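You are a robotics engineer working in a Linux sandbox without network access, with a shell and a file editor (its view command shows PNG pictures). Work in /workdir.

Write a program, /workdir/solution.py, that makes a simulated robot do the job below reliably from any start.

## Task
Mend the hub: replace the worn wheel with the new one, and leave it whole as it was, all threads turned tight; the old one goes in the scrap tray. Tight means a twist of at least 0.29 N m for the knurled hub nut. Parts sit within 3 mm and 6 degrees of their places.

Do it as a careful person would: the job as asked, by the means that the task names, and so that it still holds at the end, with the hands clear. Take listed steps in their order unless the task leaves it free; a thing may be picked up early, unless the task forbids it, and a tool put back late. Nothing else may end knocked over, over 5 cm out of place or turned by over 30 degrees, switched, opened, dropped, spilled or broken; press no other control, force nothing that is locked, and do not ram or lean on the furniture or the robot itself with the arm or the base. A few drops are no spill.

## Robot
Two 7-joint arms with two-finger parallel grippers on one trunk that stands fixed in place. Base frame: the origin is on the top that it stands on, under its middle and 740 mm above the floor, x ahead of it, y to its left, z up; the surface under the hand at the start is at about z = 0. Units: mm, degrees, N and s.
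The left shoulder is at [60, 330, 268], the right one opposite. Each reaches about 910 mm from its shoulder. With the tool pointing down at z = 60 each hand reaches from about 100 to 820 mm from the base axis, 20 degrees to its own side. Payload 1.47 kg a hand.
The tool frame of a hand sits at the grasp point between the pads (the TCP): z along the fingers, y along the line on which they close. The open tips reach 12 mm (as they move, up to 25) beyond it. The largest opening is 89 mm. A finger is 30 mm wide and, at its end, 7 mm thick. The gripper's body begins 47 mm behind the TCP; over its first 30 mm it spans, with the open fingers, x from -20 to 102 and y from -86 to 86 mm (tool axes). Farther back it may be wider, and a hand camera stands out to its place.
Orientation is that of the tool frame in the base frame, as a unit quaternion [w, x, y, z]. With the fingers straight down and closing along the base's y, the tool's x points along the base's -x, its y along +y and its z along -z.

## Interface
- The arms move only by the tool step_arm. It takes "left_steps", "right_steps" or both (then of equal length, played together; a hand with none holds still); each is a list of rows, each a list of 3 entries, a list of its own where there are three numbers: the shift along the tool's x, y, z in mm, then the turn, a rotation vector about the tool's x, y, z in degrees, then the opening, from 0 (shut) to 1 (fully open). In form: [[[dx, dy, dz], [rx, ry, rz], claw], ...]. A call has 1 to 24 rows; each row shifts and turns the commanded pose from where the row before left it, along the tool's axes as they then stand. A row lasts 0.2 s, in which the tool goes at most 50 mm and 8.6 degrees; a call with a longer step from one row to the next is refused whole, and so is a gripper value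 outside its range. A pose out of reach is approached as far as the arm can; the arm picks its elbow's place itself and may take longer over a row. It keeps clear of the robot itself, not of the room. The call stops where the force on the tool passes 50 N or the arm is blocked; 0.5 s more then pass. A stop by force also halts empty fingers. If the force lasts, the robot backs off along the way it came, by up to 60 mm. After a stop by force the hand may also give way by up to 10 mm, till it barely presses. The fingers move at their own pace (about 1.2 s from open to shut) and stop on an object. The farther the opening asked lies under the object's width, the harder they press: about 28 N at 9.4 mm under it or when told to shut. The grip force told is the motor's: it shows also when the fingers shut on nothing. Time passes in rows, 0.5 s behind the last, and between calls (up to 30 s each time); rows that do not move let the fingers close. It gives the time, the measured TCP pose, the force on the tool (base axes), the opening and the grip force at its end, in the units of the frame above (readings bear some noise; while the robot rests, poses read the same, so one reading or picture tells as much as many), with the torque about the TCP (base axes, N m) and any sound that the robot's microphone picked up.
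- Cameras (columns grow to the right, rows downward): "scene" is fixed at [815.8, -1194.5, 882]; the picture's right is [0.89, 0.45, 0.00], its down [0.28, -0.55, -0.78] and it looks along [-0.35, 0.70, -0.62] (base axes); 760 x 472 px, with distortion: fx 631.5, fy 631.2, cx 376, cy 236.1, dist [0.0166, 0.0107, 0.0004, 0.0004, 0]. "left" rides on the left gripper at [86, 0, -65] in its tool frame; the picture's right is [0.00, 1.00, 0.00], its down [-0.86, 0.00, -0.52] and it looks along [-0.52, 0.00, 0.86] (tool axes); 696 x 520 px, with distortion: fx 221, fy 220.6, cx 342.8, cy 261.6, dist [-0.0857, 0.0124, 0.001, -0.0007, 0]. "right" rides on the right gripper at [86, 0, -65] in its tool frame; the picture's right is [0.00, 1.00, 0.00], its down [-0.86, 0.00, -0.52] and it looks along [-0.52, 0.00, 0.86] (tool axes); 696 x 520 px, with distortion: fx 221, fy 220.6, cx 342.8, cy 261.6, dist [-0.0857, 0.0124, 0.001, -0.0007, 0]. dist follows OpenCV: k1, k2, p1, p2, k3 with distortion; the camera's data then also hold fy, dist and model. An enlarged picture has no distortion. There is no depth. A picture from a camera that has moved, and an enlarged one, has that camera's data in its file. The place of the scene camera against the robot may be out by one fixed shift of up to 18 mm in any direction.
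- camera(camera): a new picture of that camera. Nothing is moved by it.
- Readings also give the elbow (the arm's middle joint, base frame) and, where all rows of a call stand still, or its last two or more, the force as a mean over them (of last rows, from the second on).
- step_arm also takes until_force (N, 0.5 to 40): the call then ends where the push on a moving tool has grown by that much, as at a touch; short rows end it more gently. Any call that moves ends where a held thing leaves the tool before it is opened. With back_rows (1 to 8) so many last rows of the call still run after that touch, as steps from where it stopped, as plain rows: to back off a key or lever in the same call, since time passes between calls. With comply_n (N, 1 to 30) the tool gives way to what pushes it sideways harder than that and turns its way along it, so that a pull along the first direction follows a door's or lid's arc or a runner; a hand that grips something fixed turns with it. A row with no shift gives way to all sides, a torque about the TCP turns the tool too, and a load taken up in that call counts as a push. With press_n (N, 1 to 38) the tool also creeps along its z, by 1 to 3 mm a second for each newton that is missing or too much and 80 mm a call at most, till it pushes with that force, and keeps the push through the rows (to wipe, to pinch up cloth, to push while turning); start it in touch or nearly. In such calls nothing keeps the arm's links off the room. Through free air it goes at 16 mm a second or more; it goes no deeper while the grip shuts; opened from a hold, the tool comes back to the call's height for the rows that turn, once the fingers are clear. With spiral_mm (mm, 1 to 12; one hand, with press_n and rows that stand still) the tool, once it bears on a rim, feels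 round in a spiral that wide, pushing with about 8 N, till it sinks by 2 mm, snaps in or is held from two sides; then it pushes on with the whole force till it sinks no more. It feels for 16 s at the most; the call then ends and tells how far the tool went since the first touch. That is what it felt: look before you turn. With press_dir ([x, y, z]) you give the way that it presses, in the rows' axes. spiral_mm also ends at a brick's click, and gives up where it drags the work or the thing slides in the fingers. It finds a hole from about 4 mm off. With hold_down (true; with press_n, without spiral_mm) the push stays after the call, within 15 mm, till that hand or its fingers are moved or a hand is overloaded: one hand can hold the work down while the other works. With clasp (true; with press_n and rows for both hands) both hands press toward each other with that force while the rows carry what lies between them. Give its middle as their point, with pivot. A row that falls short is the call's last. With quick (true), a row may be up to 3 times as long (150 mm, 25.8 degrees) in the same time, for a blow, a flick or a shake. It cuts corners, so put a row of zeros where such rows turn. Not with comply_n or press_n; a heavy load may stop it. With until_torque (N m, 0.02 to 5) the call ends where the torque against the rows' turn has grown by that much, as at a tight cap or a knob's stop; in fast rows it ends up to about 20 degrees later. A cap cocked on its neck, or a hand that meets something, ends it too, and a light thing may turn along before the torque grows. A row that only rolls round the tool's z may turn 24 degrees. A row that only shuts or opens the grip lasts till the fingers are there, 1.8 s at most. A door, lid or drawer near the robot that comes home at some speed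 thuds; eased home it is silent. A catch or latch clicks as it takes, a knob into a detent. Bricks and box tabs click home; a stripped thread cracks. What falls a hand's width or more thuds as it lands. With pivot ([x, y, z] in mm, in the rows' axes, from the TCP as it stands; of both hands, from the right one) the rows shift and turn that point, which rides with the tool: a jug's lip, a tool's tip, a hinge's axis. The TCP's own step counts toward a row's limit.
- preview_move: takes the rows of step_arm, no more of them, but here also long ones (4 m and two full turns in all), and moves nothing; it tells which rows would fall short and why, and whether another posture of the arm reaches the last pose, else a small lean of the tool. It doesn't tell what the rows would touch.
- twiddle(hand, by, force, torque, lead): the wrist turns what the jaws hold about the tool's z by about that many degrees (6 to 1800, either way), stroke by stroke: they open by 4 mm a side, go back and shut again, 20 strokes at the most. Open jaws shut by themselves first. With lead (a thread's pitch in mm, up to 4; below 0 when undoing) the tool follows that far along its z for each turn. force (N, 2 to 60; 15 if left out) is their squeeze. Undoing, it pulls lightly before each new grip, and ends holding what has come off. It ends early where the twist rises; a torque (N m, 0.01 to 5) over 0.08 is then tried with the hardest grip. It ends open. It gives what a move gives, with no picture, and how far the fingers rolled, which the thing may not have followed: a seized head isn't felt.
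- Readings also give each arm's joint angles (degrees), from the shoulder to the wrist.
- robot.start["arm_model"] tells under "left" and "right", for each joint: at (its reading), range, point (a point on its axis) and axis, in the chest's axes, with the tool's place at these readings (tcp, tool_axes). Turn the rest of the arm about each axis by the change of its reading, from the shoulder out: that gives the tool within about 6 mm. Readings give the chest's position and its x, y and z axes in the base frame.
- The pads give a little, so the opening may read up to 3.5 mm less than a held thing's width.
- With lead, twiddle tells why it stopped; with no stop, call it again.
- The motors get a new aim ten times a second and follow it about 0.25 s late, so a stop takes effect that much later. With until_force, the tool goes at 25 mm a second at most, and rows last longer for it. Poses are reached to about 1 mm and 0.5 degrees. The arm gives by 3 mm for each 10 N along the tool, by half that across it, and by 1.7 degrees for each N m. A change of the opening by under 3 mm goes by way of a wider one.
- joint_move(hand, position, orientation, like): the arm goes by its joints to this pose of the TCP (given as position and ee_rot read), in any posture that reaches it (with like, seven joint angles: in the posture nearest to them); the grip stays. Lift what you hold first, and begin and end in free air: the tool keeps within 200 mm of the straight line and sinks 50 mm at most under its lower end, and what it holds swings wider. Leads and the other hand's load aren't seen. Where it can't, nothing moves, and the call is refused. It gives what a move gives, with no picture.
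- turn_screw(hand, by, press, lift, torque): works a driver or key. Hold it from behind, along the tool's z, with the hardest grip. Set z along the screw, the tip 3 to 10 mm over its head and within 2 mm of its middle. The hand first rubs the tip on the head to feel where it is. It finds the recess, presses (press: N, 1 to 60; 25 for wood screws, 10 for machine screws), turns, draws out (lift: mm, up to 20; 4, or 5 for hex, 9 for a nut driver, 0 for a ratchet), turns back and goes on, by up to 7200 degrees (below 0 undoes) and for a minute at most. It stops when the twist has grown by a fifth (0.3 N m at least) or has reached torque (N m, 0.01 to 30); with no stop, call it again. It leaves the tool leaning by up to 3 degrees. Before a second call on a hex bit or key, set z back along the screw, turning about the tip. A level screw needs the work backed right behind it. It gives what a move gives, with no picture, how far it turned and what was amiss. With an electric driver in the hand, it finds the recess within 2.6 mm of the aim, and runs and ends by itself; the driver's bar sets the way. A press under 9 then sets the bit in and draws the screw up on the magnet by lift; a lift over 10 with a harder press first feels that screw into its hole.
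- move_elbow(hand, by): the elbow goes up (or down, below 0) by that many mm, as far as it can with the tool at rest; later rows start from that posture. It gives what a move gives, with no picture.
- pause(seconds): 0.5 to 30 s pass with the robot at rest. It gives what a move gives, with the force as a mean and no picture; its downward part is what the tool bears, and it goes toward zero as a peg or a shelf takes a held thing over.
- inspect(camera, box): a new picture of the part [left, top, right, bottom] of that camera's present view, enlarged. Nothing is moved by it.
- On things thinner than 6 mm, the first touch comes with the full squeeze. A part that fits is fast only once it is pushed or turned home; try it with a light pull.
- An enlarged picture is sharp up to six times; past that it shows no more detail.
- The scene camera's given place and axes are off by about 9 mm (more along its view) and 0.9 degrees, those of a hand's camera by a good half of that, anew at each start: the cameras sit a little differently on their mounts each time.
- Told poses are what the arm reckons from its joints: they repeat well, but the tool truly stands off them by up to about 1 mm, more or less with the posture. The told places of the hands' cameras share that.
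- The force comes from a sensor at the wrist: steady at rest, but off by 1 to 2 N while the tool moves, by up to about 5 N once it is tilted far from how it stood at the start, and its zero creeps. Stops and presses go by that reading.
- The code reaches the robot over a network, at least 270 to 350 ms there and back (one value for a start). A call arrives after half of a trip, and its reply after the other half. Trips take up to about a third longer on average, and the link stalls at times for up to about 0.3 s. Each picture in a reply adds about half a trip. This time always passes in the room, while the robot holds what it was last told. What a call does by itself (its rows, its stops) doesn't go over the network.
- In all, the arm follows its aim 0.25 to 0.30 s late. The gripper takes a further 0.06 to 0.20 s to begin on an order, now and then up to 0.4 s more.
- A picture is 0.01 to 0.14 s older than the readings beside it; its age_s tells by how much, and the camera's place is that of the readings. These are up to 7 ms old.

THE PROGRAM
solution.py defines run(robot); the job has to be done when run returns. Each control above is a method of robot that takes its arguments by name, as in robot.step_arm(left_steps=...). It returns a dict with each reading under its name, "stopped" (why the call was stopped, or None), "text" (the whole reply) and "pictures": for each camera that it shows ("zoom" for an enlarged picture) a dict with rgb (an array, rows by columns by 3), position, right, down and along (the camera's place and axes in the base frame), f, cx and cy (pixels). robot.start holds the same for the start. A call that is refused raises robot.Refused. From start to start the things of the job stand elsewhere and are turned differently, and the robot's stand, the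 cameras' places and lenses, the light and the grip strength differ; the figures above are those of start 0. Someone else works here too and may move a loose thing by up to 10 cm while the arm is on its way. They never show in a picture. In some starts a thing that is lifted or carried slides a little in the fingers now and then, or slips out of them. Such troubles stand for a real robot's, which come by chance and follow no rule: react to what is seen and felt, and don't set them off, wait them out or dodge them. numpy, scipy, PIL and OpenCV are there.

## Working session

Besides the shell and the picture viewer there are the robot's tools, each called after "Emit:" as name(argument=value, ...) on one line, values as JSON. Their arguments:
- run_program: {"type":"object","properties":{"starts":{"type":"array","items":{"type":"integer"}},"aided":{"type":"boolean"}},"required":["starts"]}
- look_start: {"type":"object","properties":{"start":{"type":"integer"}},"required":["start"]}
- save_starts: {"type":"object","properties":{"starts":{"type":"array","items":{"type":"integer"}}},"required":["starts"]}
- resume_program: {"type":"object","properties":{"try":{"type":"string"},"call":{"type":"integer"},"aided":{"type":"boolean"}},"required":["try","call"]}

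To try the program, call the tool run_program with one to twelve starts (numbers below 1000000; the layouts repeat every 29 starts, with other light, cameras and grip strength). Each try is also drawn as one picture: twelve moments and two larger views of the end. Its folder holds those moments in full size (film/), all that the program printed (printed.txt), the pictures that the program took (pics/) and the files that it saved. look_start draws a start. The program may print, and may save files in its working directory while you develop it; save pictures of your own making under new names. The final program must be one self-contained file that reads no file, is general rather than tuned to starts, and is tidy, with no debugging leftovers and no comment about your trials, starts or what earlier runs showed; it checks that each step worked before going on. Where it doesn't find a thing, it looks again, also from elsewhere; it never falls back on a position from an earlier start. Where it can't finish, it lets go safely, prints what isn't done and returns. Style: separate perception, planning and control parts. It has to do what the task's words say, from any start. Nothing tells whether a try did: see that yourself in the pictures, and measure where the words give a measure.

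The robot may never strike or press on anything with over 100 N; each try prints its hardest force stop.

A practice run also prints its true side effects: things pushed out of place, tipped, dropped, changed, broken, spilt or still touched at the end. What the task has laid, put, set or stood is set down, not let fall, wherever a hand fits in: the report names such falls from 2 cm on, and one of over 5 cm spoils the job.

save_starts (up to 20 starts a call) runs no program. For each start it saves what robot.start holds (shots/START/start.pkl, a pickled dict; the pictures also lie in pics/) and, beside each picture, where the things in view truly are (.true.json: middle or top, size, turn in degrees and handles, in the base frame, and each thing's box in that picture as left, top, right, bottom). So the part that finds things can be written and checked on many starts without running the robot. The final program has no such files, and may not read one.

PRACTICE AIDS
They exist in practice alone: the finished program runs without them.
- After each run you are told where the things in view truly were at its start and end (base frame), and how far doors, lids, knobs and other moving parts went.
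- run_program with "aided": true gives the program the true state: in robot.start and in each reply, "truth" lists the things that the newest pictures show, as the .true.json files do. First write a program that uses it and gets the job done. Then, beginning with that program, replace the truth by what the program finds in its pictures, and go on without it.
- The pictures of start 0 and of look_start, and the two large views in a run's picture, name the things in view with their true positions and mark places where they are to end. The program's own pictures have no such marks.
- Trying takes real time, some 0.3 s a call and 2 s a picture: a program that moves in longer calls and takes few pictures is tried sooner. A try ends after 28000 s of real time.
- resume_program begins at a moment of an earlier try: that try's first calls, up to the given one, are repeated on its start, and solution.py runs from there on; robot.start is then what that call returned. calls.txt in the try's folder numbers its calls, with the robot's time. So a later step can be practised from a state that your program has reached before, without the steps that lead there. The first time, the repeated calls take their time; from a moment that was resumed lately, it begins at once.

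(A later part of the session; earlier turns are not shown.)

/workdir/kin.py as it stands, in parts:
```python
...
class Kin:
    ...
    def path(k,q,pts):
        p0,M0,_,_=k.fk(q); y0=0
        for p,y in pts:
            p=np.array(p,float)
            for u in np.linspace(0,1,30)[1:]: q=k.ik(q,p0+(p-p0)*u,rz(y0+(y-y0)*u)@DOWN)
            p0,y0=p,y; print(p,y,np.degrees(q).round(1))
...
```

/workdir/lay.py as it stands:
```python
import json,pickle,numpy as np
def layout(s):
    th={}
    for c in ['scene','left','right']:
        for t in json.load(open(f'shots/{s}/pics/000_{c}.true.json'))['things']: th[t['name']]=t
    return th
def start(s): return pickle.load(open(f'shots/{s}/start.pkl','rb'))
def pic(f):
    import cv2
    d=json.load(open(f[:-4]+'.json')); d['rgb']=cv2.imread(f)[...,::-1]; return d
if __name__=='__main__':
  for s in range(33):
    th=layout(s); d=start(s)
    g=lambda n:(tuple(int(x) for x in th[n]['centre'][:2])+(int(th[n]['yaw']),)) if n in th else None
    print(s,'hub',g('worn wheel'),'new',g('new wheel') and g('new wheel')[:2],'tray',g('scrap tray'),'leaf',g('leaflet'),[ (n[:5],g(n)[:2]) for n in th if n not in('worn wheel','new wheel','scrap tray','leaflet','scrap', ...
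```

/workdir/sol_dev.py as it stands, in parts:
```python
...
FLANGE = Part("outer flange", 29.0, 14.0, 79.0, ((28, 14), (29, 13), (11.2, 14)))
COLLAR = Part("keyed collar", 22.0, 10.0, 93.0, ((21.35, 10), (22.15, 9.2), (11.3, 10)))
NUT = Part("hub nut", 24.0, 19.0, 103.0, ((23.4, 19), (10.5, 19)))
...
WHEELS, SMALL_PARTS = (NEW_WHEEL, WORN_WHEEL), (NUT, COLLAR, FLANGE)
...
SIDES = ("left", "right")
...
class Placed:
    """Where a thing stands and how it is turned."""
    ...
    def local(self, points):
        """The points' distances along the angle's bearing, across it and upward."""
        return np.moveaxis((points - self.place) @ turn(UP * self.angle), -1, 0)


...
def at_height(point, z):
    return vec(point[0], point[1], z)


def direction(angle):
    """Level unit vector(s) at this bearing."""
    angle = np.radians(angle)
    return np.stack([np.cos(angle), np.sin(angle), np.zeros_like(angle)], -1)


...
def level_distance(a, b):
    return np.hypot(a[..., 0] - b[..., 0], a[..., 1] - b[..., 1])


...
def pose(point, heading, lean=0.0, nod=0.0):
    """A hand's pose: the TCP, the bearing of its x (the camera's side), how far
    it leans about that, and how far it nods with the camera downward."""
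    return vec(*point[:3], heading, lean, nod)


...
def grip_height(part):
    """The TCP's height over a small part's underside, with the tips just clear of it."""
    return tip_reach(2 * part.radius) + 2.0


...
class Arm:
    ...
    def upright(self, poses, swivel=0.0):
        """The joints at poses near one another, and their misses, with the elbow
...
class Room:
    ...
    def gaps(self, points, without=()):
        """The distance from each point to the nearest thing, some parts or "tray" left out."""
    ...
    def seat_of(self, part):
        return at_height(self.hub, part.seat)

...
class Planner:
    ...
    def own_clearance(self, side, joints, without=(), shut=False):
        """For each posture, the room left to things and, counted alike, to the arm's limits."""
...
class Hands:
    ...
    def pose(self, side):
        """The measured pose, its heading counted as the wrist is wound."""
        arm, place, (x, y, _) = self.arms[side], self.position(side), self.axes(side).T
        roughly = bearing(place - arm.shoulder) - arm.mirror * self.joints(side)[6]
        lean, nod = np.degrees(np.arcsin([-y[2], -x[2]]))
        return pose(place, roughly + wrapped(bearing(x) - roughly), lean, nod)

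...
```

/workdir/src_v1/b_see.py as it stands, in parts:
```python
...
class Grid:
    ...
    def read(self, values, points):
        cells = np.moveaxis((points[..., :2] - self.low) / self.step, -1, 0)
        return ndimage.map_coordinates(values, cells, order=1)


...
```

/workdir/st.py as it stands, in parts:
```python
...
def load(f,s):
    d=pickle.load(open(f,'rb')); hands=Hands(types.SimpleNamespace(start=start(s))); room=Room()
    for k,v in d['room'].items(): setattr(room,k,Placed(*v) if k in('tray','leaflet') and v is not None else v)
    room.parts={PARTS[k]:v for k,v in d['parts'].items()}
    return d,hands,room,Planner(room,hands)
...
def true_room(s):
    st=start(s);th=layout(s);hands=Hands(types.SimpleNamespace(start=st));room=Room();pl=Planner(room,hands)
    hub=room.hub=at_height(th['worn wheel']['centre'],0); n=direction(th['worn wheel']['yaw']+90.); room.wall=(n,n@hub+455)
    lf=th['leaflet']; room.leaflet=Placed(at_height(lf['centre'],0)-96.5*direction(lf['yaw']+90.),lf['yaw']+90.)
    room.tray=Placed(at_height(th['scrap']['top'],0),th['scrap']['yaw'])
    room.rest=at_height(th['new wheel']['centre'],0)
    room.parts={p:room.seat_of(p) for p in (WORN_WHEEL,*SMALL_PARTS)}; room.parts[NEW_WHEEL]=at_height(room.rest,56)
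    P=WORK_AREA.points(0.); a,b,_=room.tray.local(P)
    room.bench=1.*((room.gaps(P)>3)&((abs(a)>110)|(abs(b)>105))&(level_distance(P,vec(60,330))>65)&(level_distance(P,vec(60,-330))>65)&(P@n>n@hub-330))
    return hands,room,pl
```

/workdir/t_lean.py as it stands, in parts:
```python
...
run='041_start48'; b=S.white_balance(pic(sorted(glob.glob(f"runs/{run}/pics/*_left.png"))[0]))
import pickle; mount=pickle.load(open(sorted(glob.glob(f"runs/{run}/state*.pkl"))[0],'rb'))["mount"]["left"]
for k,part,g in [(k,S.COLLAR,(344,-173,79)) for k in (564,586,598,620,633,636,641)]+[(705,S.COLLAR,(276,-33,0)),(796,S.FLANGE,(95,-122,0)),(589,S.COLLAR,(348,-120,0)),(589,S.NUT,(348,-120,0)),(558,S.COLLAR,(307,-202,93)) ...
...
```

View /workdir/runs/049_start79/film.png

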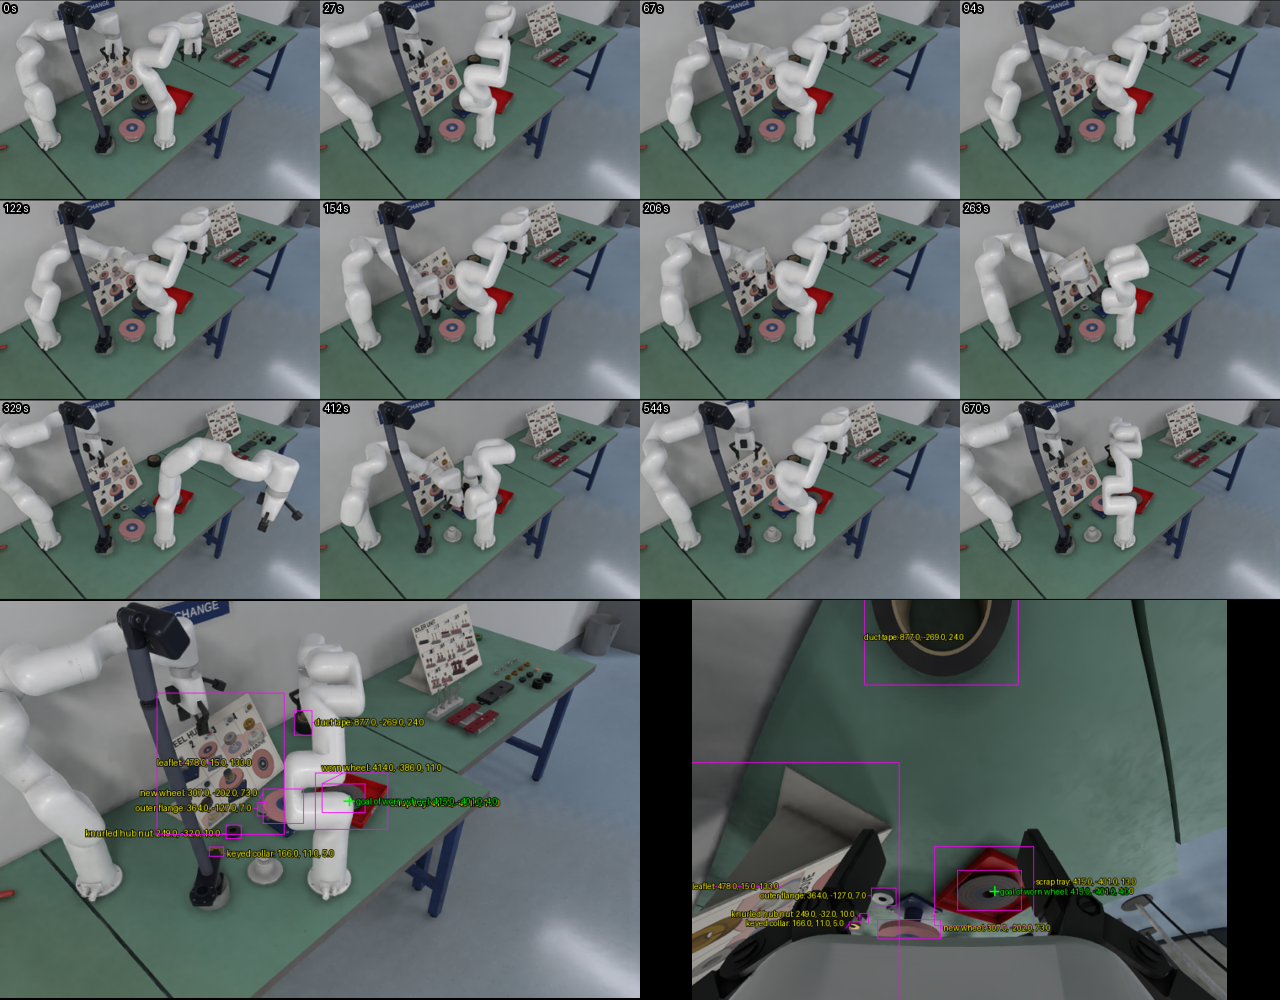

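```bash
cd /workdir && for d in runs/0{32,43,44,48,49}_start*; do python3 - "$d" <<'E'
import sys,re,numpy as np,os
d=sys.argv[1]
if not os.path.exists(d+'/log.txt'): sys.exit()
L=open(d+'/log.txt').read().split('\n'); last={}; step=''
for i,l in enumerate(L):
    if l.startswith('=='): step=l if 'let_go' not in l else step
    m=re.match(r'  -> locate (.*?) \[(.*)\]',l)
    if m:
        p=np.array(m[2].split(),float)
        if m[1] in last and last[m[1]][1]==step and np.linalg.norm(p-last[m[1]][0])>8 and abs(p[2]-last[m[1]][0][2])<5: print(d,step,last[m[1]][0],p,round(np.linalg.norm(p-last[m[1]][0])))
        last[m[1]]=(p,step)
E
done
```

```text
runs/044_start59 == put_on keyed collar [290.7  53.6   0. ] [319.8 128.1   0. ] 80
runs/044_start63 == put_on keyed collar [333.4 -75.5   0. ] [105.4  75.1   0. ] 273
runs/044_start63 == put_on keyed collar [105.4  75.1   0. ] [128.   45.4   0. ] 37
runs/044_start64 == put_on hub nut [291.9   9.8   0. ] [303.4  76.4   0. ] 68
runs/048_start66 == put_on keyed collar [351.8  51.9   0. ] [293.  112.7   0. ] 85
runs/048_start67 == put_on hub nut [333.8  51.2   0. ] [272.3  -0.9   0. ] 81
runs/048_start68 == put_on outer flange [ 144.  -136.4    0. ] [ 242.7 -121.7    0. ] 100
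runs/048_start71 == put_on keyed collar [187.1 -73.3   0. ] [124.6 -34.    0. ] 74
runs/049_start79 == put_on outer flange [332.7 -75.4   0. ] [ 363.8 -127.2    0. ] 60
runs/049_start80 == put_on hub nut [355.1  -9.8   0. ] [370.5  -1.9   0. ] 17
runs/049_start87 == put_on keyed collar [334.6 180.2   0. ] [266.7 206.6   0. ] 73
```

```bash
cd /workdir && cat > t_mc.py <<'E'
from st import *
import glob,re,sys
from multiprocessing import Pool
runs={}
for d in sorted(glob.glob('runs/04[3489]_start*')):
    s=int(d.split('start')[1]); runs[s%29]=d
def state(d):
    L=open(d+'/log.txt').read(); i=L.index('== put_on outer'); n=max(int(x) for x in re.findall(r'^(\d+) ',L[:i],re.M))
    fs=sorted((int(re.findall(r'state(\d+)',f)[0]),f) for f in glob.glob(d+'/state*.pkl'))
    return [f for k,f in fs if k>=n][0]
def best(pl,part,place,nod,aside,h):
    out=-99
    for side in SIDES:
        poses=np.array([pose(at_height(place,h)-aside*direction(a),a,nod=nod) for a in np.arange(0,360,15.)])
        j,m=pl.arms[side].upright(poses); c=(pl.own_clearance(side,j,[part])-100*(m>1)).max()
        out=max(out,c)
        if out>2: break
    return out
def one(lay):
    try: f=state(runs[lay])
    except Exception as e: return lay,None
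    d,hands,room,pl=load(f,lay); rng=np.random.default_rng(lay); yaw=layout(lay)['worn wheel']['yaw']; res=[]
    for part in (FLANGE,COLLAR,NUT):
        p0=room.parts[part]; k=0
        while k<40:
            p=p0+rng.uniform(35,100)*direction(rng.uniform(0,360))
            a,b,_=Placed(room.hub,yaw).local(p)
            if np.hypot(max(abs(a)-55,0),max(abs(b)-55,0))<part.radius+3: continue
            hub=room.hub; room.hub=None; g=room.gaps(p,(part,*WHEELS)); room.hub=hub
            if g<part.radius-2: continue
            k+=1
            if room.gaps(p,(part,))>75: res.append((1,1,1)); continue
            up=best(pl,part,p,0,0,grip_height(part))>2
            old=up or best(pl,part,p,23,-8,grip_height(part)+4)>0
            new=old or any(best(pl,part,p,n,s,grip_height(part)+abs(n)/6)>0 for n in (0,12,23,35,-15) for s in (-4,-9,0,8))
            res.append((up,old,new))
            if not new: print(lay,part.name,p0,p,'hub %.0f'%level_distance(p,room.hub),'rest %.0f'%level_distance(p,room.rest),'leaf',room.leaflet.local(p)[:2],flush=True)
        room.parts[part]=room.seat_of(part)
    return lay,np.mean(res,0)
R=Pool(2).map(one,range(29),1)
for l,r in R: print(l,None if r is None else (100*(1-r)).round(1))
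print(100*(1-np.mean([r for l,r in R if r is not None],0)))
E
time python3 t_mc.py
```

```text
0 [5. 0. 0.]
1 [5.  1.7 0. ]
2 [0.8 0.  0. ]
3 None
4 [6.7 2.5 0. ]
5 [11.7  9.2  0. ]
6 [1.7 0.  0. ]
7 [27.5 10.   0. ]
8 [2.5 0.  0. ]
9 [2.5 0.  0. ]
10 [6.7 0.  0. ]
11 [5.8 0.  0. ]
12 [4.2 2.5 0. ]
13 [3.3 1.7 0. ]
14 [5. 0. 0.]
15 [11.7  7.5  0. ]
16 [0. 0. 0.]
17 [1.7 0.  0. ]
18 [3.3 0.  0. ]
19 [2.5 0.  0. ]
20 [4.2 2.5 0. ]
21 [8.3 6.7 0. ]
22 [0.8 0.  0. ]
23 [4.2 0.  0. ]
24 [3.3 0.  0. ]
25 [1.7 0.  0. ]
26 [0.8 0.  0. ]
27 [0.8 0.8 0. ]
28 [10.   8.3  0. ]
[5.1 1.9 0. ]
real	0m23.749s
user	0m44.323s
sys	0m0.151s
```

```bash
cd /workdir && cat mk.sh; for f in x4.py x5.py x6.py; do echo "--- $f"; cat $f; done
```

```text
#!/bin/bash
cd /workdir; cat src/a_base.py src/b_see.py src/b_see2.py src/b_see3.py src/c_arm.py src/d_room.py src/e_plan.py src/g_ctl.py src/h_job.py > sol_dev.py
[ "$1" = log ] && cat sol_dev.py src/z_log.py > solution.py
[ "$1" = final ] && cp sol_dev.py solution.py
python3 lint.py
--- x4.py

def run(robot):
    np.set_printoptions(precision=1, suppress=True, linewidth=220)
    h = Hands(robot); s = "left"
    for xy in ((127, -235), (137, -220), (147, -205)):
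      for hd in (61, -29, -119):
        path = divided([h.aims[s], pose(vec(*xy, 172), hd), pose(vec(*xy, 37), hd)], 30, 20)
        r = robot.preview_move(left_steps=h.rows(s, path[:24]))
        print(xy, hd, len(path), r["text"][:260].replace("\n", " "))
--- x5.py

def run(robot):
    import base64, zlib
    d = _pickle.loads(zlib.decompress(base64.b64decode("eJztnXtonXcZx89p0ttaZKNzq/tDOtfOTqW0MHCDSo7rRjGxYWyMbk4sSXqyUzxN2tNzmqWzdDJ7G4eK9F0dDG8wQVG2oSDOFZKKlzEGypyKIraKdijb2o1ZUBg1OacpubzveX+X5/K7PJ8/uqY953m+z/eTdEmzZI93P7Wzq9DiYLK+uaTSGNwxOJ5M/3xxbdcjlXrSvGGksXvP+IYdQ6O18obdjWp910CtNjCeNFfuqJWHRkf21WuNoXpyMmkubj0yaS4d2dl+yMmkr3A42VIcTI4m9yXr+4p9XYeTytLm4p318T3l6acsGr4jOX6s/btdzeLmpL+/v/fyFK0f+gr1ZPD4ltWXug8eOrVpb6nyqw2Lr/vD0GQr7+P3lpKp3252V8vD9aSypLJ8elllxexVq6aeXD23ddftvXtL979z+tknL819cqPZPVwdqCdbS8OHbvr+2hvvaXaVa7XW+Uunqlgz0ug0+e8r1v7ypTsvTHzuk4d//tXLf+opfGLT+dLEn3tasVZ+sTxe3rlmaLRaHah1GPLmvev+3XvLGxPX/+zch7e88XLPZP3Nf50/8LuJ9pDRRr1cWzOVceSRcochKx87s/zsza9OHPvQujtPrvtpT+lbY+9/s+8vE+0bF+8ZqNX3ta5aPlIeWzNWKZerHaa1Gjo3VGo39WD7n4XPtuu+Zmy0NpI74swzpy5/7In9pddO/Oiat752oF164drWiMpHclb/tn5l5a1X/lkotJ53W17kPVci98593sac531755XnbZ+c/bypV47a6Oju9hvDYHlkqLLw4G1fKG57r3gkqVzbXLRr0+xX5S+lvSrf9fQPFhUuCyzMuBUB0SDK40OMR4cYjw5RHh9iPDpEeXyI8fgQ5YIguEiREcO44B3Ehl/OLZ4qXIVRuY1zo2cLbbh8m1mznyCwOocIC18IETPZ5x5CcxKZ4YWAhYVvBZbsAnjuAXBnCtl267M7PA2lXHC/MLHsIdwOZ0NhNMR8aOfFtF9jgNO566PBnRfTfo0cyu2IzpEAd15M+zWWqyh3eeVcSbrK49Imct0kzjujZlzHeaf3RGkg3R6gc93HzX4w+TFz1pMu88h5nkn1TzykzSU+hme7V85zfaf/ga0hnfScebtD+PgcFgXf88JrOif8m7AFiPOFqAlP/dNaw3nm3/hiQ1m9WhPsKBqfn1zfeTF458pN8KJqXP+zyRzXpCLOWyh+jN0ptjjPXORmFbqfL08b4YtzskCOV6Gh2/hz7bQXZSPO29gKVxlBeE4nyAI53gWAcnGeuYe+C4UFEMp9cU4ViK8MlQUgxsV59h7aMvIXqAvPi+mHcirn3Mot3u/SiOmHc6pErjrXMW7/TgHsaaZE4/zK1y1opdLOKM6z9vA4X7gJ2rgnzqkSwVQKsVkjk348cZ61xwXnOsLV07FdqQFZIrBWrTerxTEMx3alBmSJ4Gq13awSxjgb25Xq0CUC7BV6M2Q0tivNExKuIltt5tkwGduV5vlIlxGtNtFsHIztSvN4tNtINptoNs/FdqZ5OvqN2JvNTBvHAh8ICn0mhi4MLNuFQhgJCEMs4i60FQNkwpgJB0Mu2pXaiiEioQwFgyEZ6UZtxyCBkMbCwBKNcJ+2ZJhAWHNB4AlHtk3XMVQcnlphstE6p9qjCOJisAvho6GlI1qlaxksDk+rEMkQ45Fs0pQMGIanVIhkqPHwN2l7hsvC1Kl1MPR8yHuMXAOFYevUMhhBPswtxr7h0jjonPkPd2TYjTtKwBWI8QwCbkGUZxBwDWI8g6CLEOWphN2EGE8j9DJE+UKCb0OMLyT0PsT4QrxpxDSGNwfS4Usjxlk8uY8ST5xbpPHhPGK8U64byIf7iPHBuVEk9e8pgBndSTxwbphJUTpmclfxUrlKrKuPcPk4JvxUriHd4ePY8NR5brL8N3Tc5E7jp/LcbLnfGgo7u9M4q7yTcQXpnefgRnceN5XnGFd/Qyf+/ime4KBx4A8jHTvOBZxTrmBcM6Mzp7mDW8pxPiHmxGVO4ZBx+cQ3IY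70qKrchawCCMrKRXowiPPo0FAu0gNBnMeHlnORHgJ6ysV5CIjz+BDn8SHOo0NTuUgPAHEeH+I8QsR5fIjz+BDl8SHOI0SUx4c4jw9RHiHiPEJEeYSI8ggR5xEiymNElMeIKI8RUR4pojxGRHmMiPEYEeWmQJZ2dRaVCDFuAOhbivxL1gdA9ch70x4AbCfVuVh3CmA3GcpFvjtAO8lVLs65AZcizh0HwYo4dxsMK+LcZXC0iHOHQfIizt0FS4w4dxU8MeLcTfK9mJsR506iotxYjTh3ETXleM5FOjWKxo3ViHPnUFdu6AbvtUkwQse4OA8CPeVmbsS5S+gaF+e+o2/cTA7aK5Ogi5FyEzni3BEMjYtzfzFWbmBHnLuAhXEDPeLcAeyUG/6vR8U5J7bKxblvWBvXFiTOmYFQLs59AsS4riFxzgmUcj1FopwPOOPi3BMglWtJEudMwBrXsiTOeQBXrqFJnHOAYFycOw6Kc0jpiLdHCo5yXemdomBdHi/sznPDAB8soDkH++/dYc8ViojOob6yBfRaoYVrzuXbNOKD5tzu20+A3Sek4KR0ARVxHiEiPUJEenyI8wgR6REizuMDzblIdxeRHiHiPD7QnIt0dxHnESLS40OcR4g4jxBRHh+iPEJEeYSI8vgQ4xEiyuNDjEeIKI8QMR4hojw+xHiEhKvck5gM+GT8ykYvsjoNs3Kb9eRhgwG1REBntmD36BWoHYJqswO3Rb9ALRDYmw2YHXoHZn/g5sxBbNA/MNtDcGcMWoE+gtgdijxDsOrzE7zmsPwZgVOep+D1hubPBJTuvAWtNUyF2iAU5zNYpeFK1AW+N5/Bagzboh7QrXkOUmH4HrUALs13cNoiMakOaGP+g1MWjUplIAsLAZSqyGwqAldXGGAURahTCbCyAgGjJlKhKgB1FQwIJREbzQemqYCAr4heag4QNQUFfEMMVnMAqCkswOvh8doJgKMCA7odLrPZQFwVFtDd8LnNBOawkAAuhtVuOlCnBQRsL8x+UwE7LhxAS+H2mwbgeUIK3H5T4S4lcLj1psJdSuBw602Fu5TA4dabzkw23m5ChdtuOkXoD0+EWTDLzeBqMO56goTXbS7c9QQJt9Q8uPsJEW6neXD3EyLcTnPhLihAuJXmw91QeHAbzYe7ofDgNqoAd0XBwS1UAe6KgoNbqArcHYUGt08VuDsKDW6fSnCXFBjcOtXgbiksuG2qwd1SWHDbVIS7pqDglmkId21ewy0PCe5anYZbDhbcvboMtxs0uIt1GW43eHA32wHmhKxacOGqNBfujGxGKGBpNBf2jDwyqABpBqrqeWNxxhtFCAugYnD7hptuniEkwIrBrBtmtmWIkAAqBrVsiOEAMcIBphncsiGmA8QIB5BqcLsGmG4UpP2SckyfsK3GeIRyl/bjAcFUQYf97dg92s4HBU8EJda3Y7doOR8YPBGkWN6O3aHdfGjwNNBidz16h3YLoEH0QIvN+egNWi2AB9MDKRb3o/dnswADVBGUmBeAXp/NAgyQTVDibHsMwTqD64EUR8ujj5UHsgdS3CyPPFU+yB7yKRTARjlZHXEoJcAaN6RQgLPuYnO0mdSA6tuUQhugae41R5lIGaC2TSkUQK07VxxhIHVgujamUIC17lpxdHl0AKnamMIcICa61RtVGj0gejanUAC37lJvRFl0AWjZgvnOIbQ71BtNFG2sK7Yixbm9dWd6IwligG3BdqQ6d9+6GymMsa3Xjgzn1tox61JtDS2DNXbdWpMt3c46YlOKrSEkgMKqWQA6SHfJ+rzBxNuBseoVgE7O7bRj9aRSG+xuaCxKhSFHuivW508lW4yARaVA5Em3sI7SU35vgGtRMC8UilznFtoxesorDm4nFqZtAqIi3dQ6Qk85zYFtxMOwS1CUpHNbXzgQdR0mhk2CoubcVDt0UR27A1qGi6EmWJSlc1pPmYazCB0LU4CoSzeyDtpUdn0gawiwlAWEhnMj7ZBVZRYIsoQCEGX26Elnsp41CXAFCWDWLNGUrm8drKus3wNYQASwOmN0netrh+oq4/fsxxMBrs4cA+nU1jtNsfsS16sL5i/rcMfsl1TO1iyLAhPntNbBRxt3FQxm0nW1q8vQFCTKTTCVbveJt8yXQJhvWZTPxdg54Fe3CsRYSBftvmIlXax7iZ1zse4lttJFu4fYSxfrvgHgXLT7Box0se4VQNLFukdAORftHgEoXaz7AqR0se4HoM5Fux9ASxfrHgAuXaw7D7xz0e48KNLFutvgSBfrLoPkXLS7DJ50se4qiM7FuqugShftboIsXaw7CLZzse4g+NLFunOI8/gQ5xEiziNEnMeHOI8QcR4h4jw+xHmEiPMIEefxIc4jRJxHiDiPD3EeIeI8QsR5fIjzCBHn8SHOI0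ScR4g4jw9xHiHiPELEeXyI8wgR5xEizuNDnEeIOI8QcR4f4jxCYJ0/dWJR+ydJPRlsdo8NVKtJZUlleV/hcFJZcTS5L1nfV+zrmnph1fEtq9sPvdgzf8r0kyvdzSX7hgaqA7XkZFK5trlo+I7k+LH2hK7K9f39/b3T8Vs/9BWmnrBlWeu5Tx8pJUemHnUkaS6tlgeGq+V6XoI9B0rtvXdPzk6wtedi+4WpUd312sB4hzmffmj085u37i89d/TRn/xz/2Nz5lRGK7Uty9be/frlt9/vm5wJ11VpDHYYWD23ddftvXtL979z+tknLw3NGdjsrpX3TV21udFcvHu0MVJPDibrK6sXDlvSHrZx4PwL2093Ly1tenT7d7cderfn6HsvHjz2YPfkc19Z9fXvfOrMxE0PrDn78tgPJx6+7a5XXrz4vYlW6q7seT++5Rsr36p1TV638/n//uajHyg9fMOvx5Z+5lzPso+P3Xy28crEHzfvfeI/O/468cI/3t3x+o1nW/Maza7BgWpW0pmzn6898/bZzRd7/nbpF/ecWnax59XDL/3v1vELPVmJZp73wDS/v9Dz0Jc3vnbigzOvURdbz2s0NvwfHloAaw==")))
    robot = _Proxy(robot)
    robot.start = dict(robot.start); robot.start["pictures"] = {s: robot.camera(camera=s)["pictures"][s] for s in SIDES}
    job = Job(robot); P = {p.name: p for p in (*WHEELS, *SMALL_PARTS)}
    for k, v in d["room"].items(): setattr(job.room, k, Placed(*v) if k in ("tray", "leaflet") else v)
    job.room.parts = {P[k]: v for k, v in d["parts"].items()}; job.flat = d["flat"]; job.hub_by = d["hub_by"]
    job.sighting_error = {P[k]: v for k, v in d["err"].items()}
    for s in SIDES: job.cameras[s].mount = d["mount"][s]; job.cameras[s].balance = d["bal"][s]
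    real, reach, mutual = job.planner.clasps, job.hands.both_can_reach, job.planner.mutual_clearance
    def clasps(w):
        if job.transfers[w]: job.planner.mutual_clearance = mutual; job.hands.both_can_reach = reach; return real(w)
        job.planner.mutual_clearance = lambda j, links_margin=0: mutual(j)
        job.hands.both_can_reach = lambda p: print("preview", reach(p)) or True
        c = real(w); c[0].stations[-2:, 3] += 40; return c
    job.planner.clasps = clasps
    print(job.attempt(job.fit_wheel))
--- x6.py

def run(robot):
    import base64, zlib
    d = _pickle.loads(zlib.decompress(base64.b64decode("eJztnXtonXcZx89p0ttaZKNzq/tDOtfOTqW0MHCDSo7rRjGxYWyMbk4sSXqyUzxN2tNzmqWzdDJ7G4eK9F0dDG8wQVG2oSDOFZKKlzEGypyKIraKdijb2o1ZUBg1OacpubzveX+X5/K7PJ8/uqY953m+z/eTdEmzZI93P7Wzq9DiYLK+uaTSGNwxOJ5M/3xxbdcjlXrSvGGksXvP+IYdQ6O18obdjWp910CtNjCeNFfuqJWHRkf21WuNoXpyMmkubj0yaS4d2dl+yMmkr3A42VIcTI4m9yXr+4p9XYeTytLm4p318T3l6acsGr4jOX6s/btdzeLmpL+/v/fyFK0f+gr1ZPD4ltWXug8eOrVpb6nyqw2Lr/vD0GQr7+P3lpKp3252V8vD9aSypLJ8elllxexVq6aeXD23ddftvXtL979z+tknL819cqPZPVwdqCdbS8OHbvr+2hvvaXaVa7XW+Uunqlgz0ug0+e8r1v7ypTsvTHzuk4d//tXLf+opfGLT+dLEn3tasVZ+sTxe3rlmaLRaHah1GPLmvev+3XvLGxPX/+zch7e88XLPZP3Nf50/8LuJ9pDRRr1cWzOVceSRcochKx87s/zsza9OHPvQujtPrvtpT+lbY+9/s+8vE+0bF+8ZqNX3ta5aPlIeWzNWKZerHaa1Gjo3VGo39WD7n4XPtuu+Zmy0NpI74swzpy5/7In9pddO/Oiat752oF164drWiMpHclb/tn5l5a1X/lkotJ53W17kPVci98593sac531755XnbZ+c/bypV47a6Oju9hvDYHlkqLLw4G1fKG57r3gkqVzbXLRr0+xX5S+lvSrf9fQPFhUuCyzMuBUB0SDK40OMR4cYjw5RHh9iPDpEeXyI8fgQ5YIguEiREcO44B3Ehl/OLZ4qXIVRuY1zo2cLbbh8m1mznyCwOocIC18IETPZ5x5CcxKZ4YWAhYVvBZbsAnjuAXBnCtl267M7PA2lXHC/MLHsIdwOZ0NhNMR8aOfFtF9jgNO566PBnRfTfo0cyu2IzpEAd15M+zWWqyh3eeVcSbrK49Imct0kzjujZlzHeaf3RGkg3R6gc93HzX4w+TFz1pMu88h5nkn1TzykzSU+hme7V85zfaf/ga0hnfScebtD+PgcFgXf88JrOif8m7AFiPOFqAlP/dNaw3nm3/hiQ1m9WhPsKBqfn1zfeTF458pN8KJqXP+zyRzXpCLOWyh+jN0ptjjPXORmFbqfL08b4YtzskCOV6Gh2/hz7bQXZSPO29gKVxlBeE4nyAI53gWAcnGeuYe+C4UFEMp9cU4ViK8MlQUgxsV59h7aMvIXqAvPi+mHcirn3Mot3u/SiOmHc6pErjrXMW7/TgHsaaZE4/zK1y1opdLOKM6z9vA4X7gJ2rgnzqkSwVQKsVkjk348cZ61xwXnOsLV07FdqQFZIrBWrTerxTEMx3alBmSJ4Gq13awSxjgb25Xq0CUC7BV6M2Q0tivNExKuIltt5tkwGduV5vlIlxGtNtFsHIztSvN4tNtINptoNs/FdqZ5OvqN2JvNTBvHAh8ICn0mhi4MLNuFQhgJCEMs4i60FQNkwpgJB0Mu2pXaiiEioQwFgyEZ6UZtxyCBkMbCwBKNcJ+2ZJhAWHNB4AlHtk3XMVQcnlphstE6p9qjCOJisAvho6GlI1qlaxksDk+rEMkQ45Fs0pQMGIanVIhkqPHwN2l7hsvC1Kl1MPR8yHuMXAOFYevUMhhBPswtxr7h0jjonPkPd2TYjTtKwBWI8QwC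bkGUZxBwDWI8g6CLEOWphN2EGE8j9DJE+UKCb0OMLyT0PsT4QrxpxDSGNwfS4Usjxlk8uY8ST5xbpPHhPGK8U64byIf7iPHBuVEk9e8pgBndSTxwbphJUTpmclfxUrlKrKuPcPk4JvxUriHd4ePY8NR5brL8N3Tc5E7jp/LcbLnfGgo7u9M4q7yTcQXpnefgRnceN5XnGFd/Qyf+/ime4KBx4A8jHTvOBZxTrmBcM6Mzp7mDW8pxPiHmxGVO4ZBx+cQ3IY70qKrchawCCMrKRXowiPPo0FAu0gNBnMeHlnORHgJ6ysV5CIjz+BDn8SHOo0NTuUgPAHEeH+I8QsR5fIjz+BDl8SHOI0SUx4c4jw9RHiHiPEJEeYSI8ggR5xEiymNElMeIKI8RUR4pojxGRHmMiPEYEeWmQJZ2dRaVCDFuAOhbivxL1gdA9ch70x4AbCfVuVh3CmA3GcpFvjtAO8lVLs65AZcizh0HwYo4dxsMK+LcZXC0iHOHQfIizt0FS4w4dxU8MeLcTfK9mJsR506iotxYjTh3ETXleM5FOjWKxo3ViHPnUFdu6AbvtUkwQse4OA8CPeVmbsS5S+gaF+e+o2/cTA7aK5Ogi5FyEzni3BEMjYtzfzFWbmBHnLuAhXEDPeLcAeyUG/6vR8U5J7bKxblvWBvXFiTOmYFQLs59AsS4riFxzgmUcj1FopwPOOPi3BMglWtJEudMwBrXsiTOeQBXrqFJnHOAYFycOw6Kc0jpiLdHCo5yXemdomBdHi/sznPDAB8soDkH++/dYc8ViojOob6yBfRaoYVrzuXbNOKD5tzu20+A3Sek4KR0ARVxHiEiPUJEenyI8wgR6REizuMDzblIdxeRHiHiPD7QnIt0dxHnESLS40OcR4g4jxBRHh+iPEJEeYSI8vgQ4xEiyuNDjEeIKI8QMR4hojw+xHiEhKvck5gM+GT8ykYvsjoNs3Kb9eRhgwG1REBntmD36BWoHYJqswO3Rb9ALRDYmw2YHXoHZn/g5sxBbNA/MNtDcGcMWoE+gtgdijxDsOrzE7zmsPwZgVOep+D1hubPBJTuvAWtNUyF2iAU5zNYpeFK1AW+N5/Bagzboh7QrXkOUmH4HrUALs13cNoiMakOaGP+g1MWjUplIAsLAZSqyGwqAldXGGAURahTCbCyAgGjJlKhKgB1FQwIJREbzQemqYCAr4heag4QNQUFfEMMVnMAqCkswOvh8doJgKMCA7odLrPZQFwVFtDd8LnNBOawkAAuhtVuOlCnBQRsL8x+UwE7LhxAS+H2mwbgeUIK3H5T4S4lcLj1psJdSuBw602Fu5TA4dabzkw23m5ChdtuOkXoD0+EWTDLzeBqMO56goTXbS7c9QQJt9Q8uPsJEW6neXD3EyLcTnPhLihAuJXmw91QeHAbzYe7ofDgNqoAd0XBwS1UAe6KgoNbqArcHYUGt08VuDsKDW6fSnCXFBjcOtXgbiksuG2qwd1SWHDbVIS7pqDglmkId21ewy0PCe5anYZbDhbcvboMtxs0uIt1GW43eHA32wHmhKxacOGqNBfujGxGKGBpNBf2jDwyqABpBqrqeWNxxhtFCAugYnD7hptuniEkwIrBrBtmtmWIkAAqBrVsiOEAMcIBphncsiGmA8QIB5BqcLsGmG4UpP2SckyfsK3GeIRyl/bjAcFUQYf97dg92s4HBU8EJda3Y7doOR8YPBGkWN6O3aHdfGjwNNBidz16h3YLoEH0QIvN+egNWi2AB9MDKRb3o/dnswADVBGUmBeAXp/NAgyQTVDibHsMwTqD64EUR8ujj5UHsgdS3CyPPFU+yB7yKRTARjlZHXEoJcAaN6RQgLPuYnO0mdSA6tuUQhugae41R5lIGaC2TSkUQK07VxxhIHVgujamUIC17lpxdHl0AKnamMIcICa61RtVGj0gejanUAC37lJvRFl0AWjZgvnOIbQ71BtNFG2sK7Yixbm9dWd6IwligG3BdqQ6d9+6GymMsa3Xjgzn1tox61JtDS2DNXbdWpMt3c46YlOKrSEkgMKqWQA6SHfJ+rzBxNuBseoVgE7O7bRj9aRSG+xuaCxKhSFHuivW508lW4yARaVA5Em3sI7SU35vgGtRMC8UilznFtoxesorDm4nFqZtAqIi3dQ6Qk85zYFtxMOwS1CUpHNbXzgQdR0mhk2CoubcVDt0UR27A1qGi6EmWJSlc1pPmYazCB0LU4CoSzeyDtpUdn0gawiwlAWEhnMj7ZBVZRYIsoQCEGX26Elnsp41CXAFCWDWLNGUrm8drKus3wNYQASwOmN0netrh+oq4/fsxxMBrs4cA+nU1jtNsfsS16sL5i/rcMfsl1TO1iyLAhPntNbBRxt3FQxm0nW1q8vQFCTKTTCVbveJt8yXQJhv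WZTPxdg54Fe3CsRYSBftvmIlXax7iZ1zse4lttJFu4fYSxfrvgHgXLT7Box0se4VQNLFukdAORftHgEoXaz7AqR0se4HoM5Fux9ASxfrHgAuXaw7D7xz0e48KNLFutvgSBfrLoPkXLS7DJ50se4qiM7FuqugShftboIsXaw7CLZzse4g+NLFunOI8/gQ5xEiziNEnMeHOI8QcR4h4jw+xHmEiPMIEefxIc4jRJxHiDiPD3EeIeI8QsR5fIjzCBHn8SHOI0ScR4g4jw9xHiHiPELEeXyI8wgR5xEizuNDnEeIOI8QcR4f4jxCYJ0/dWJR+ydJPRlsdo8NVKtJZUlleV/hcFJZcTS5L1nfV+zrmnph1fEtq9sPvdgzf8r0kyvdzSX7hgaqA7XkZFK5trlo+I7k+LH2hK7K9f39/b3T8Vs/9BWmnrBlWeu5Tx8pJUemHnUkaS6tlgeGq+V6XoI9B0rtvXdPzk6wtedi+4WpUd312sB4hzmffmj085u37i89d/TRn/xz/2Nz5lRGK7Uty9be/frlt9/vm5wJ11VpDHYYWD23ddftvXtL979z+tknLw3NGdjsrpX3TV21udFcvHu0MVJPDibrK6sXDlvSHrZx4PwL2093Ly1tenT7d7cderfn6HsvHjz2YPfkc19Z9fXvfOrMxE0PrDn78tgPJx6+7a5XXrz4vYlW6q7seT++5Rsr36p1TV638/n//uajHyg9fMOvx5Z+5lzPso+P3Xy28crEHzfvfeI/O/468cI/3t3x+o1nW/Maza7BgWpW0pmzn6898/bZzRd7/nbpF/ecWnax59XDL/3v1vELPVmJZp73wDS/v9Dz0Jc3vnbigzOvURdbz2s0NvwfHloAaw==")))
    robot = _Proxy(robot)
    robot.start = dict(robot.start); robot.start["pictures"] = {s: robot.camera(camera=s)["pictures"][s] for s in SIDES}
    job = Job(robot); P = {p.name: p for p in (*WHEELS, *SMALL_PARTS)}
    for k, v in d["room"].items(): setattr(job.room, k, Placed(*v) if k in ("tray", "leaflet") else v)
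    job.room.parts = {P[k]: v for k, v in d["parts"].items()}; job.flat = d["flat"]; job.hub_by = d["hub_by"]
    job.sighting_error = {P[k]: v for k, v in d["err"].items()}
    for s in SIDES: job.cameras[s].mount = d["mount"][s]; job.cameras[s].balance = d["bal"][s]
    go = Hold.go; n = [0]
    def bad(self, *st, **k):
        if k.get("stride") == 12:
            n[0] += 1
            if n[0] == 4: go(self, st[0], **k); self.station = st[-1]; raise Trouble("fake")
        return go(self, *st, **k)
    Hold.go = bad
    print(job.attempt(job.fit_wheel))
```

```bash
cd /workdir && cut -c1-260 dev0.py | head -40; grep -l b64encode *.py *.sh
```

```text
import numpy as np, cv2, pickle
from scipy.spatial.transform import Rotation as Rot
DOWN=np.diag([-1.,1,-1])
def rz(a): return Rot.from_euler('z',a,degrees=True).as_matrix()
def ry(a): return Rot.from_euler('y',a,degrees=True).as_matrix()
def rx(a): return Rot.from_euler('x',a,degrees=True).as_matrix()
def V(*a): return np.array(a,float)
class B:
    def __init__(s,robot):
        s.robot=robot; s.r=robot.start; s.cmd={h:s.pose(h) for h in('left','right')}; s.claw={h:1 for h in s.cmd}; s.n=0
    def pose(s,h):
        r=s.r;q=r[h+'_ee_rot']; return np.array(r[h+'_position']),Rot.from_quat(list(q[1:])+[q[0]]).as_matrix()
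    def show(s,h,tag=''):
        r=s.r
        extra=[l for l in r['text'].split('\n') if not l.startswith(('left_','right_','chest','time','stopped')) and 'joints allow' not in l]
        print(tag,r['time'],h,r[h+'_position'],r[h+'_ee_rot'],'F',r[h+'_ft_force'],'T',r[h+'_wrist_torque'],'w',r[h+'_gripper_width'],r[h+'_grip_force'],r[h+'_joint angles'],(r['stopped'] or '')[:70],extra)
        assert 'out of reach' not in r['text']
    def rows(s,h,p,M,claw,step=40,n=None):
        p0,M0=s.cmd[h]; rv=Rot.from_matrix(M0.T@M).as_rotvec(degrees=True)
        if n is None: n=int(max(np.linalg.norm(p-p0)/step,np.linalg.norm(rv)/8))+1
        rows=[];Mi=M0
        for i in range(n):
            rows.append([(Mi.T@(p-p0)/n).tolist(),(rv/n).tolist(),claw]); Mi=Mi@Rot.from_rotvec(rv/n,degrees=True).as_matrix()
        return rows
    def go(s,h,p=None,M=None,claw=None,step=40,hold=0,**kw):
        if p is None: p=s.cmd[h][0]
        if M is None: M=s.cmd[h][1]
        if claw is None: claw=s.claw[h]
        p=np.array(p,float)
        rows=s.rows(h,p,M,claw,step)+[[[0,0,0],[0,0,0],claw]]*hold; s.claw[h]=claw
        for i in range(0,len(rows),24):
            s.r=s.robot.step_arm(**{h+'_steps':rows[i:i+24]},**kw)
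            if s.r['stopped']: break
        s.cmd[h]=s.pose(h) if s.r['stopped'] or 'press_n' in kw else (p,M)
        s.show(h,'go %s'%p.round(1))
    def call(s,name,h,**kw):
        s.r=getattr(s.robot,name)(hand=h,**kw); s.cmd[h]=s.pose(h); s.show(h,name)
    def cam(s,h):
        if h=='scene':
            c=s.scene; return c['position'],np.array([c['right'],c['down'],c['along']]),c
```

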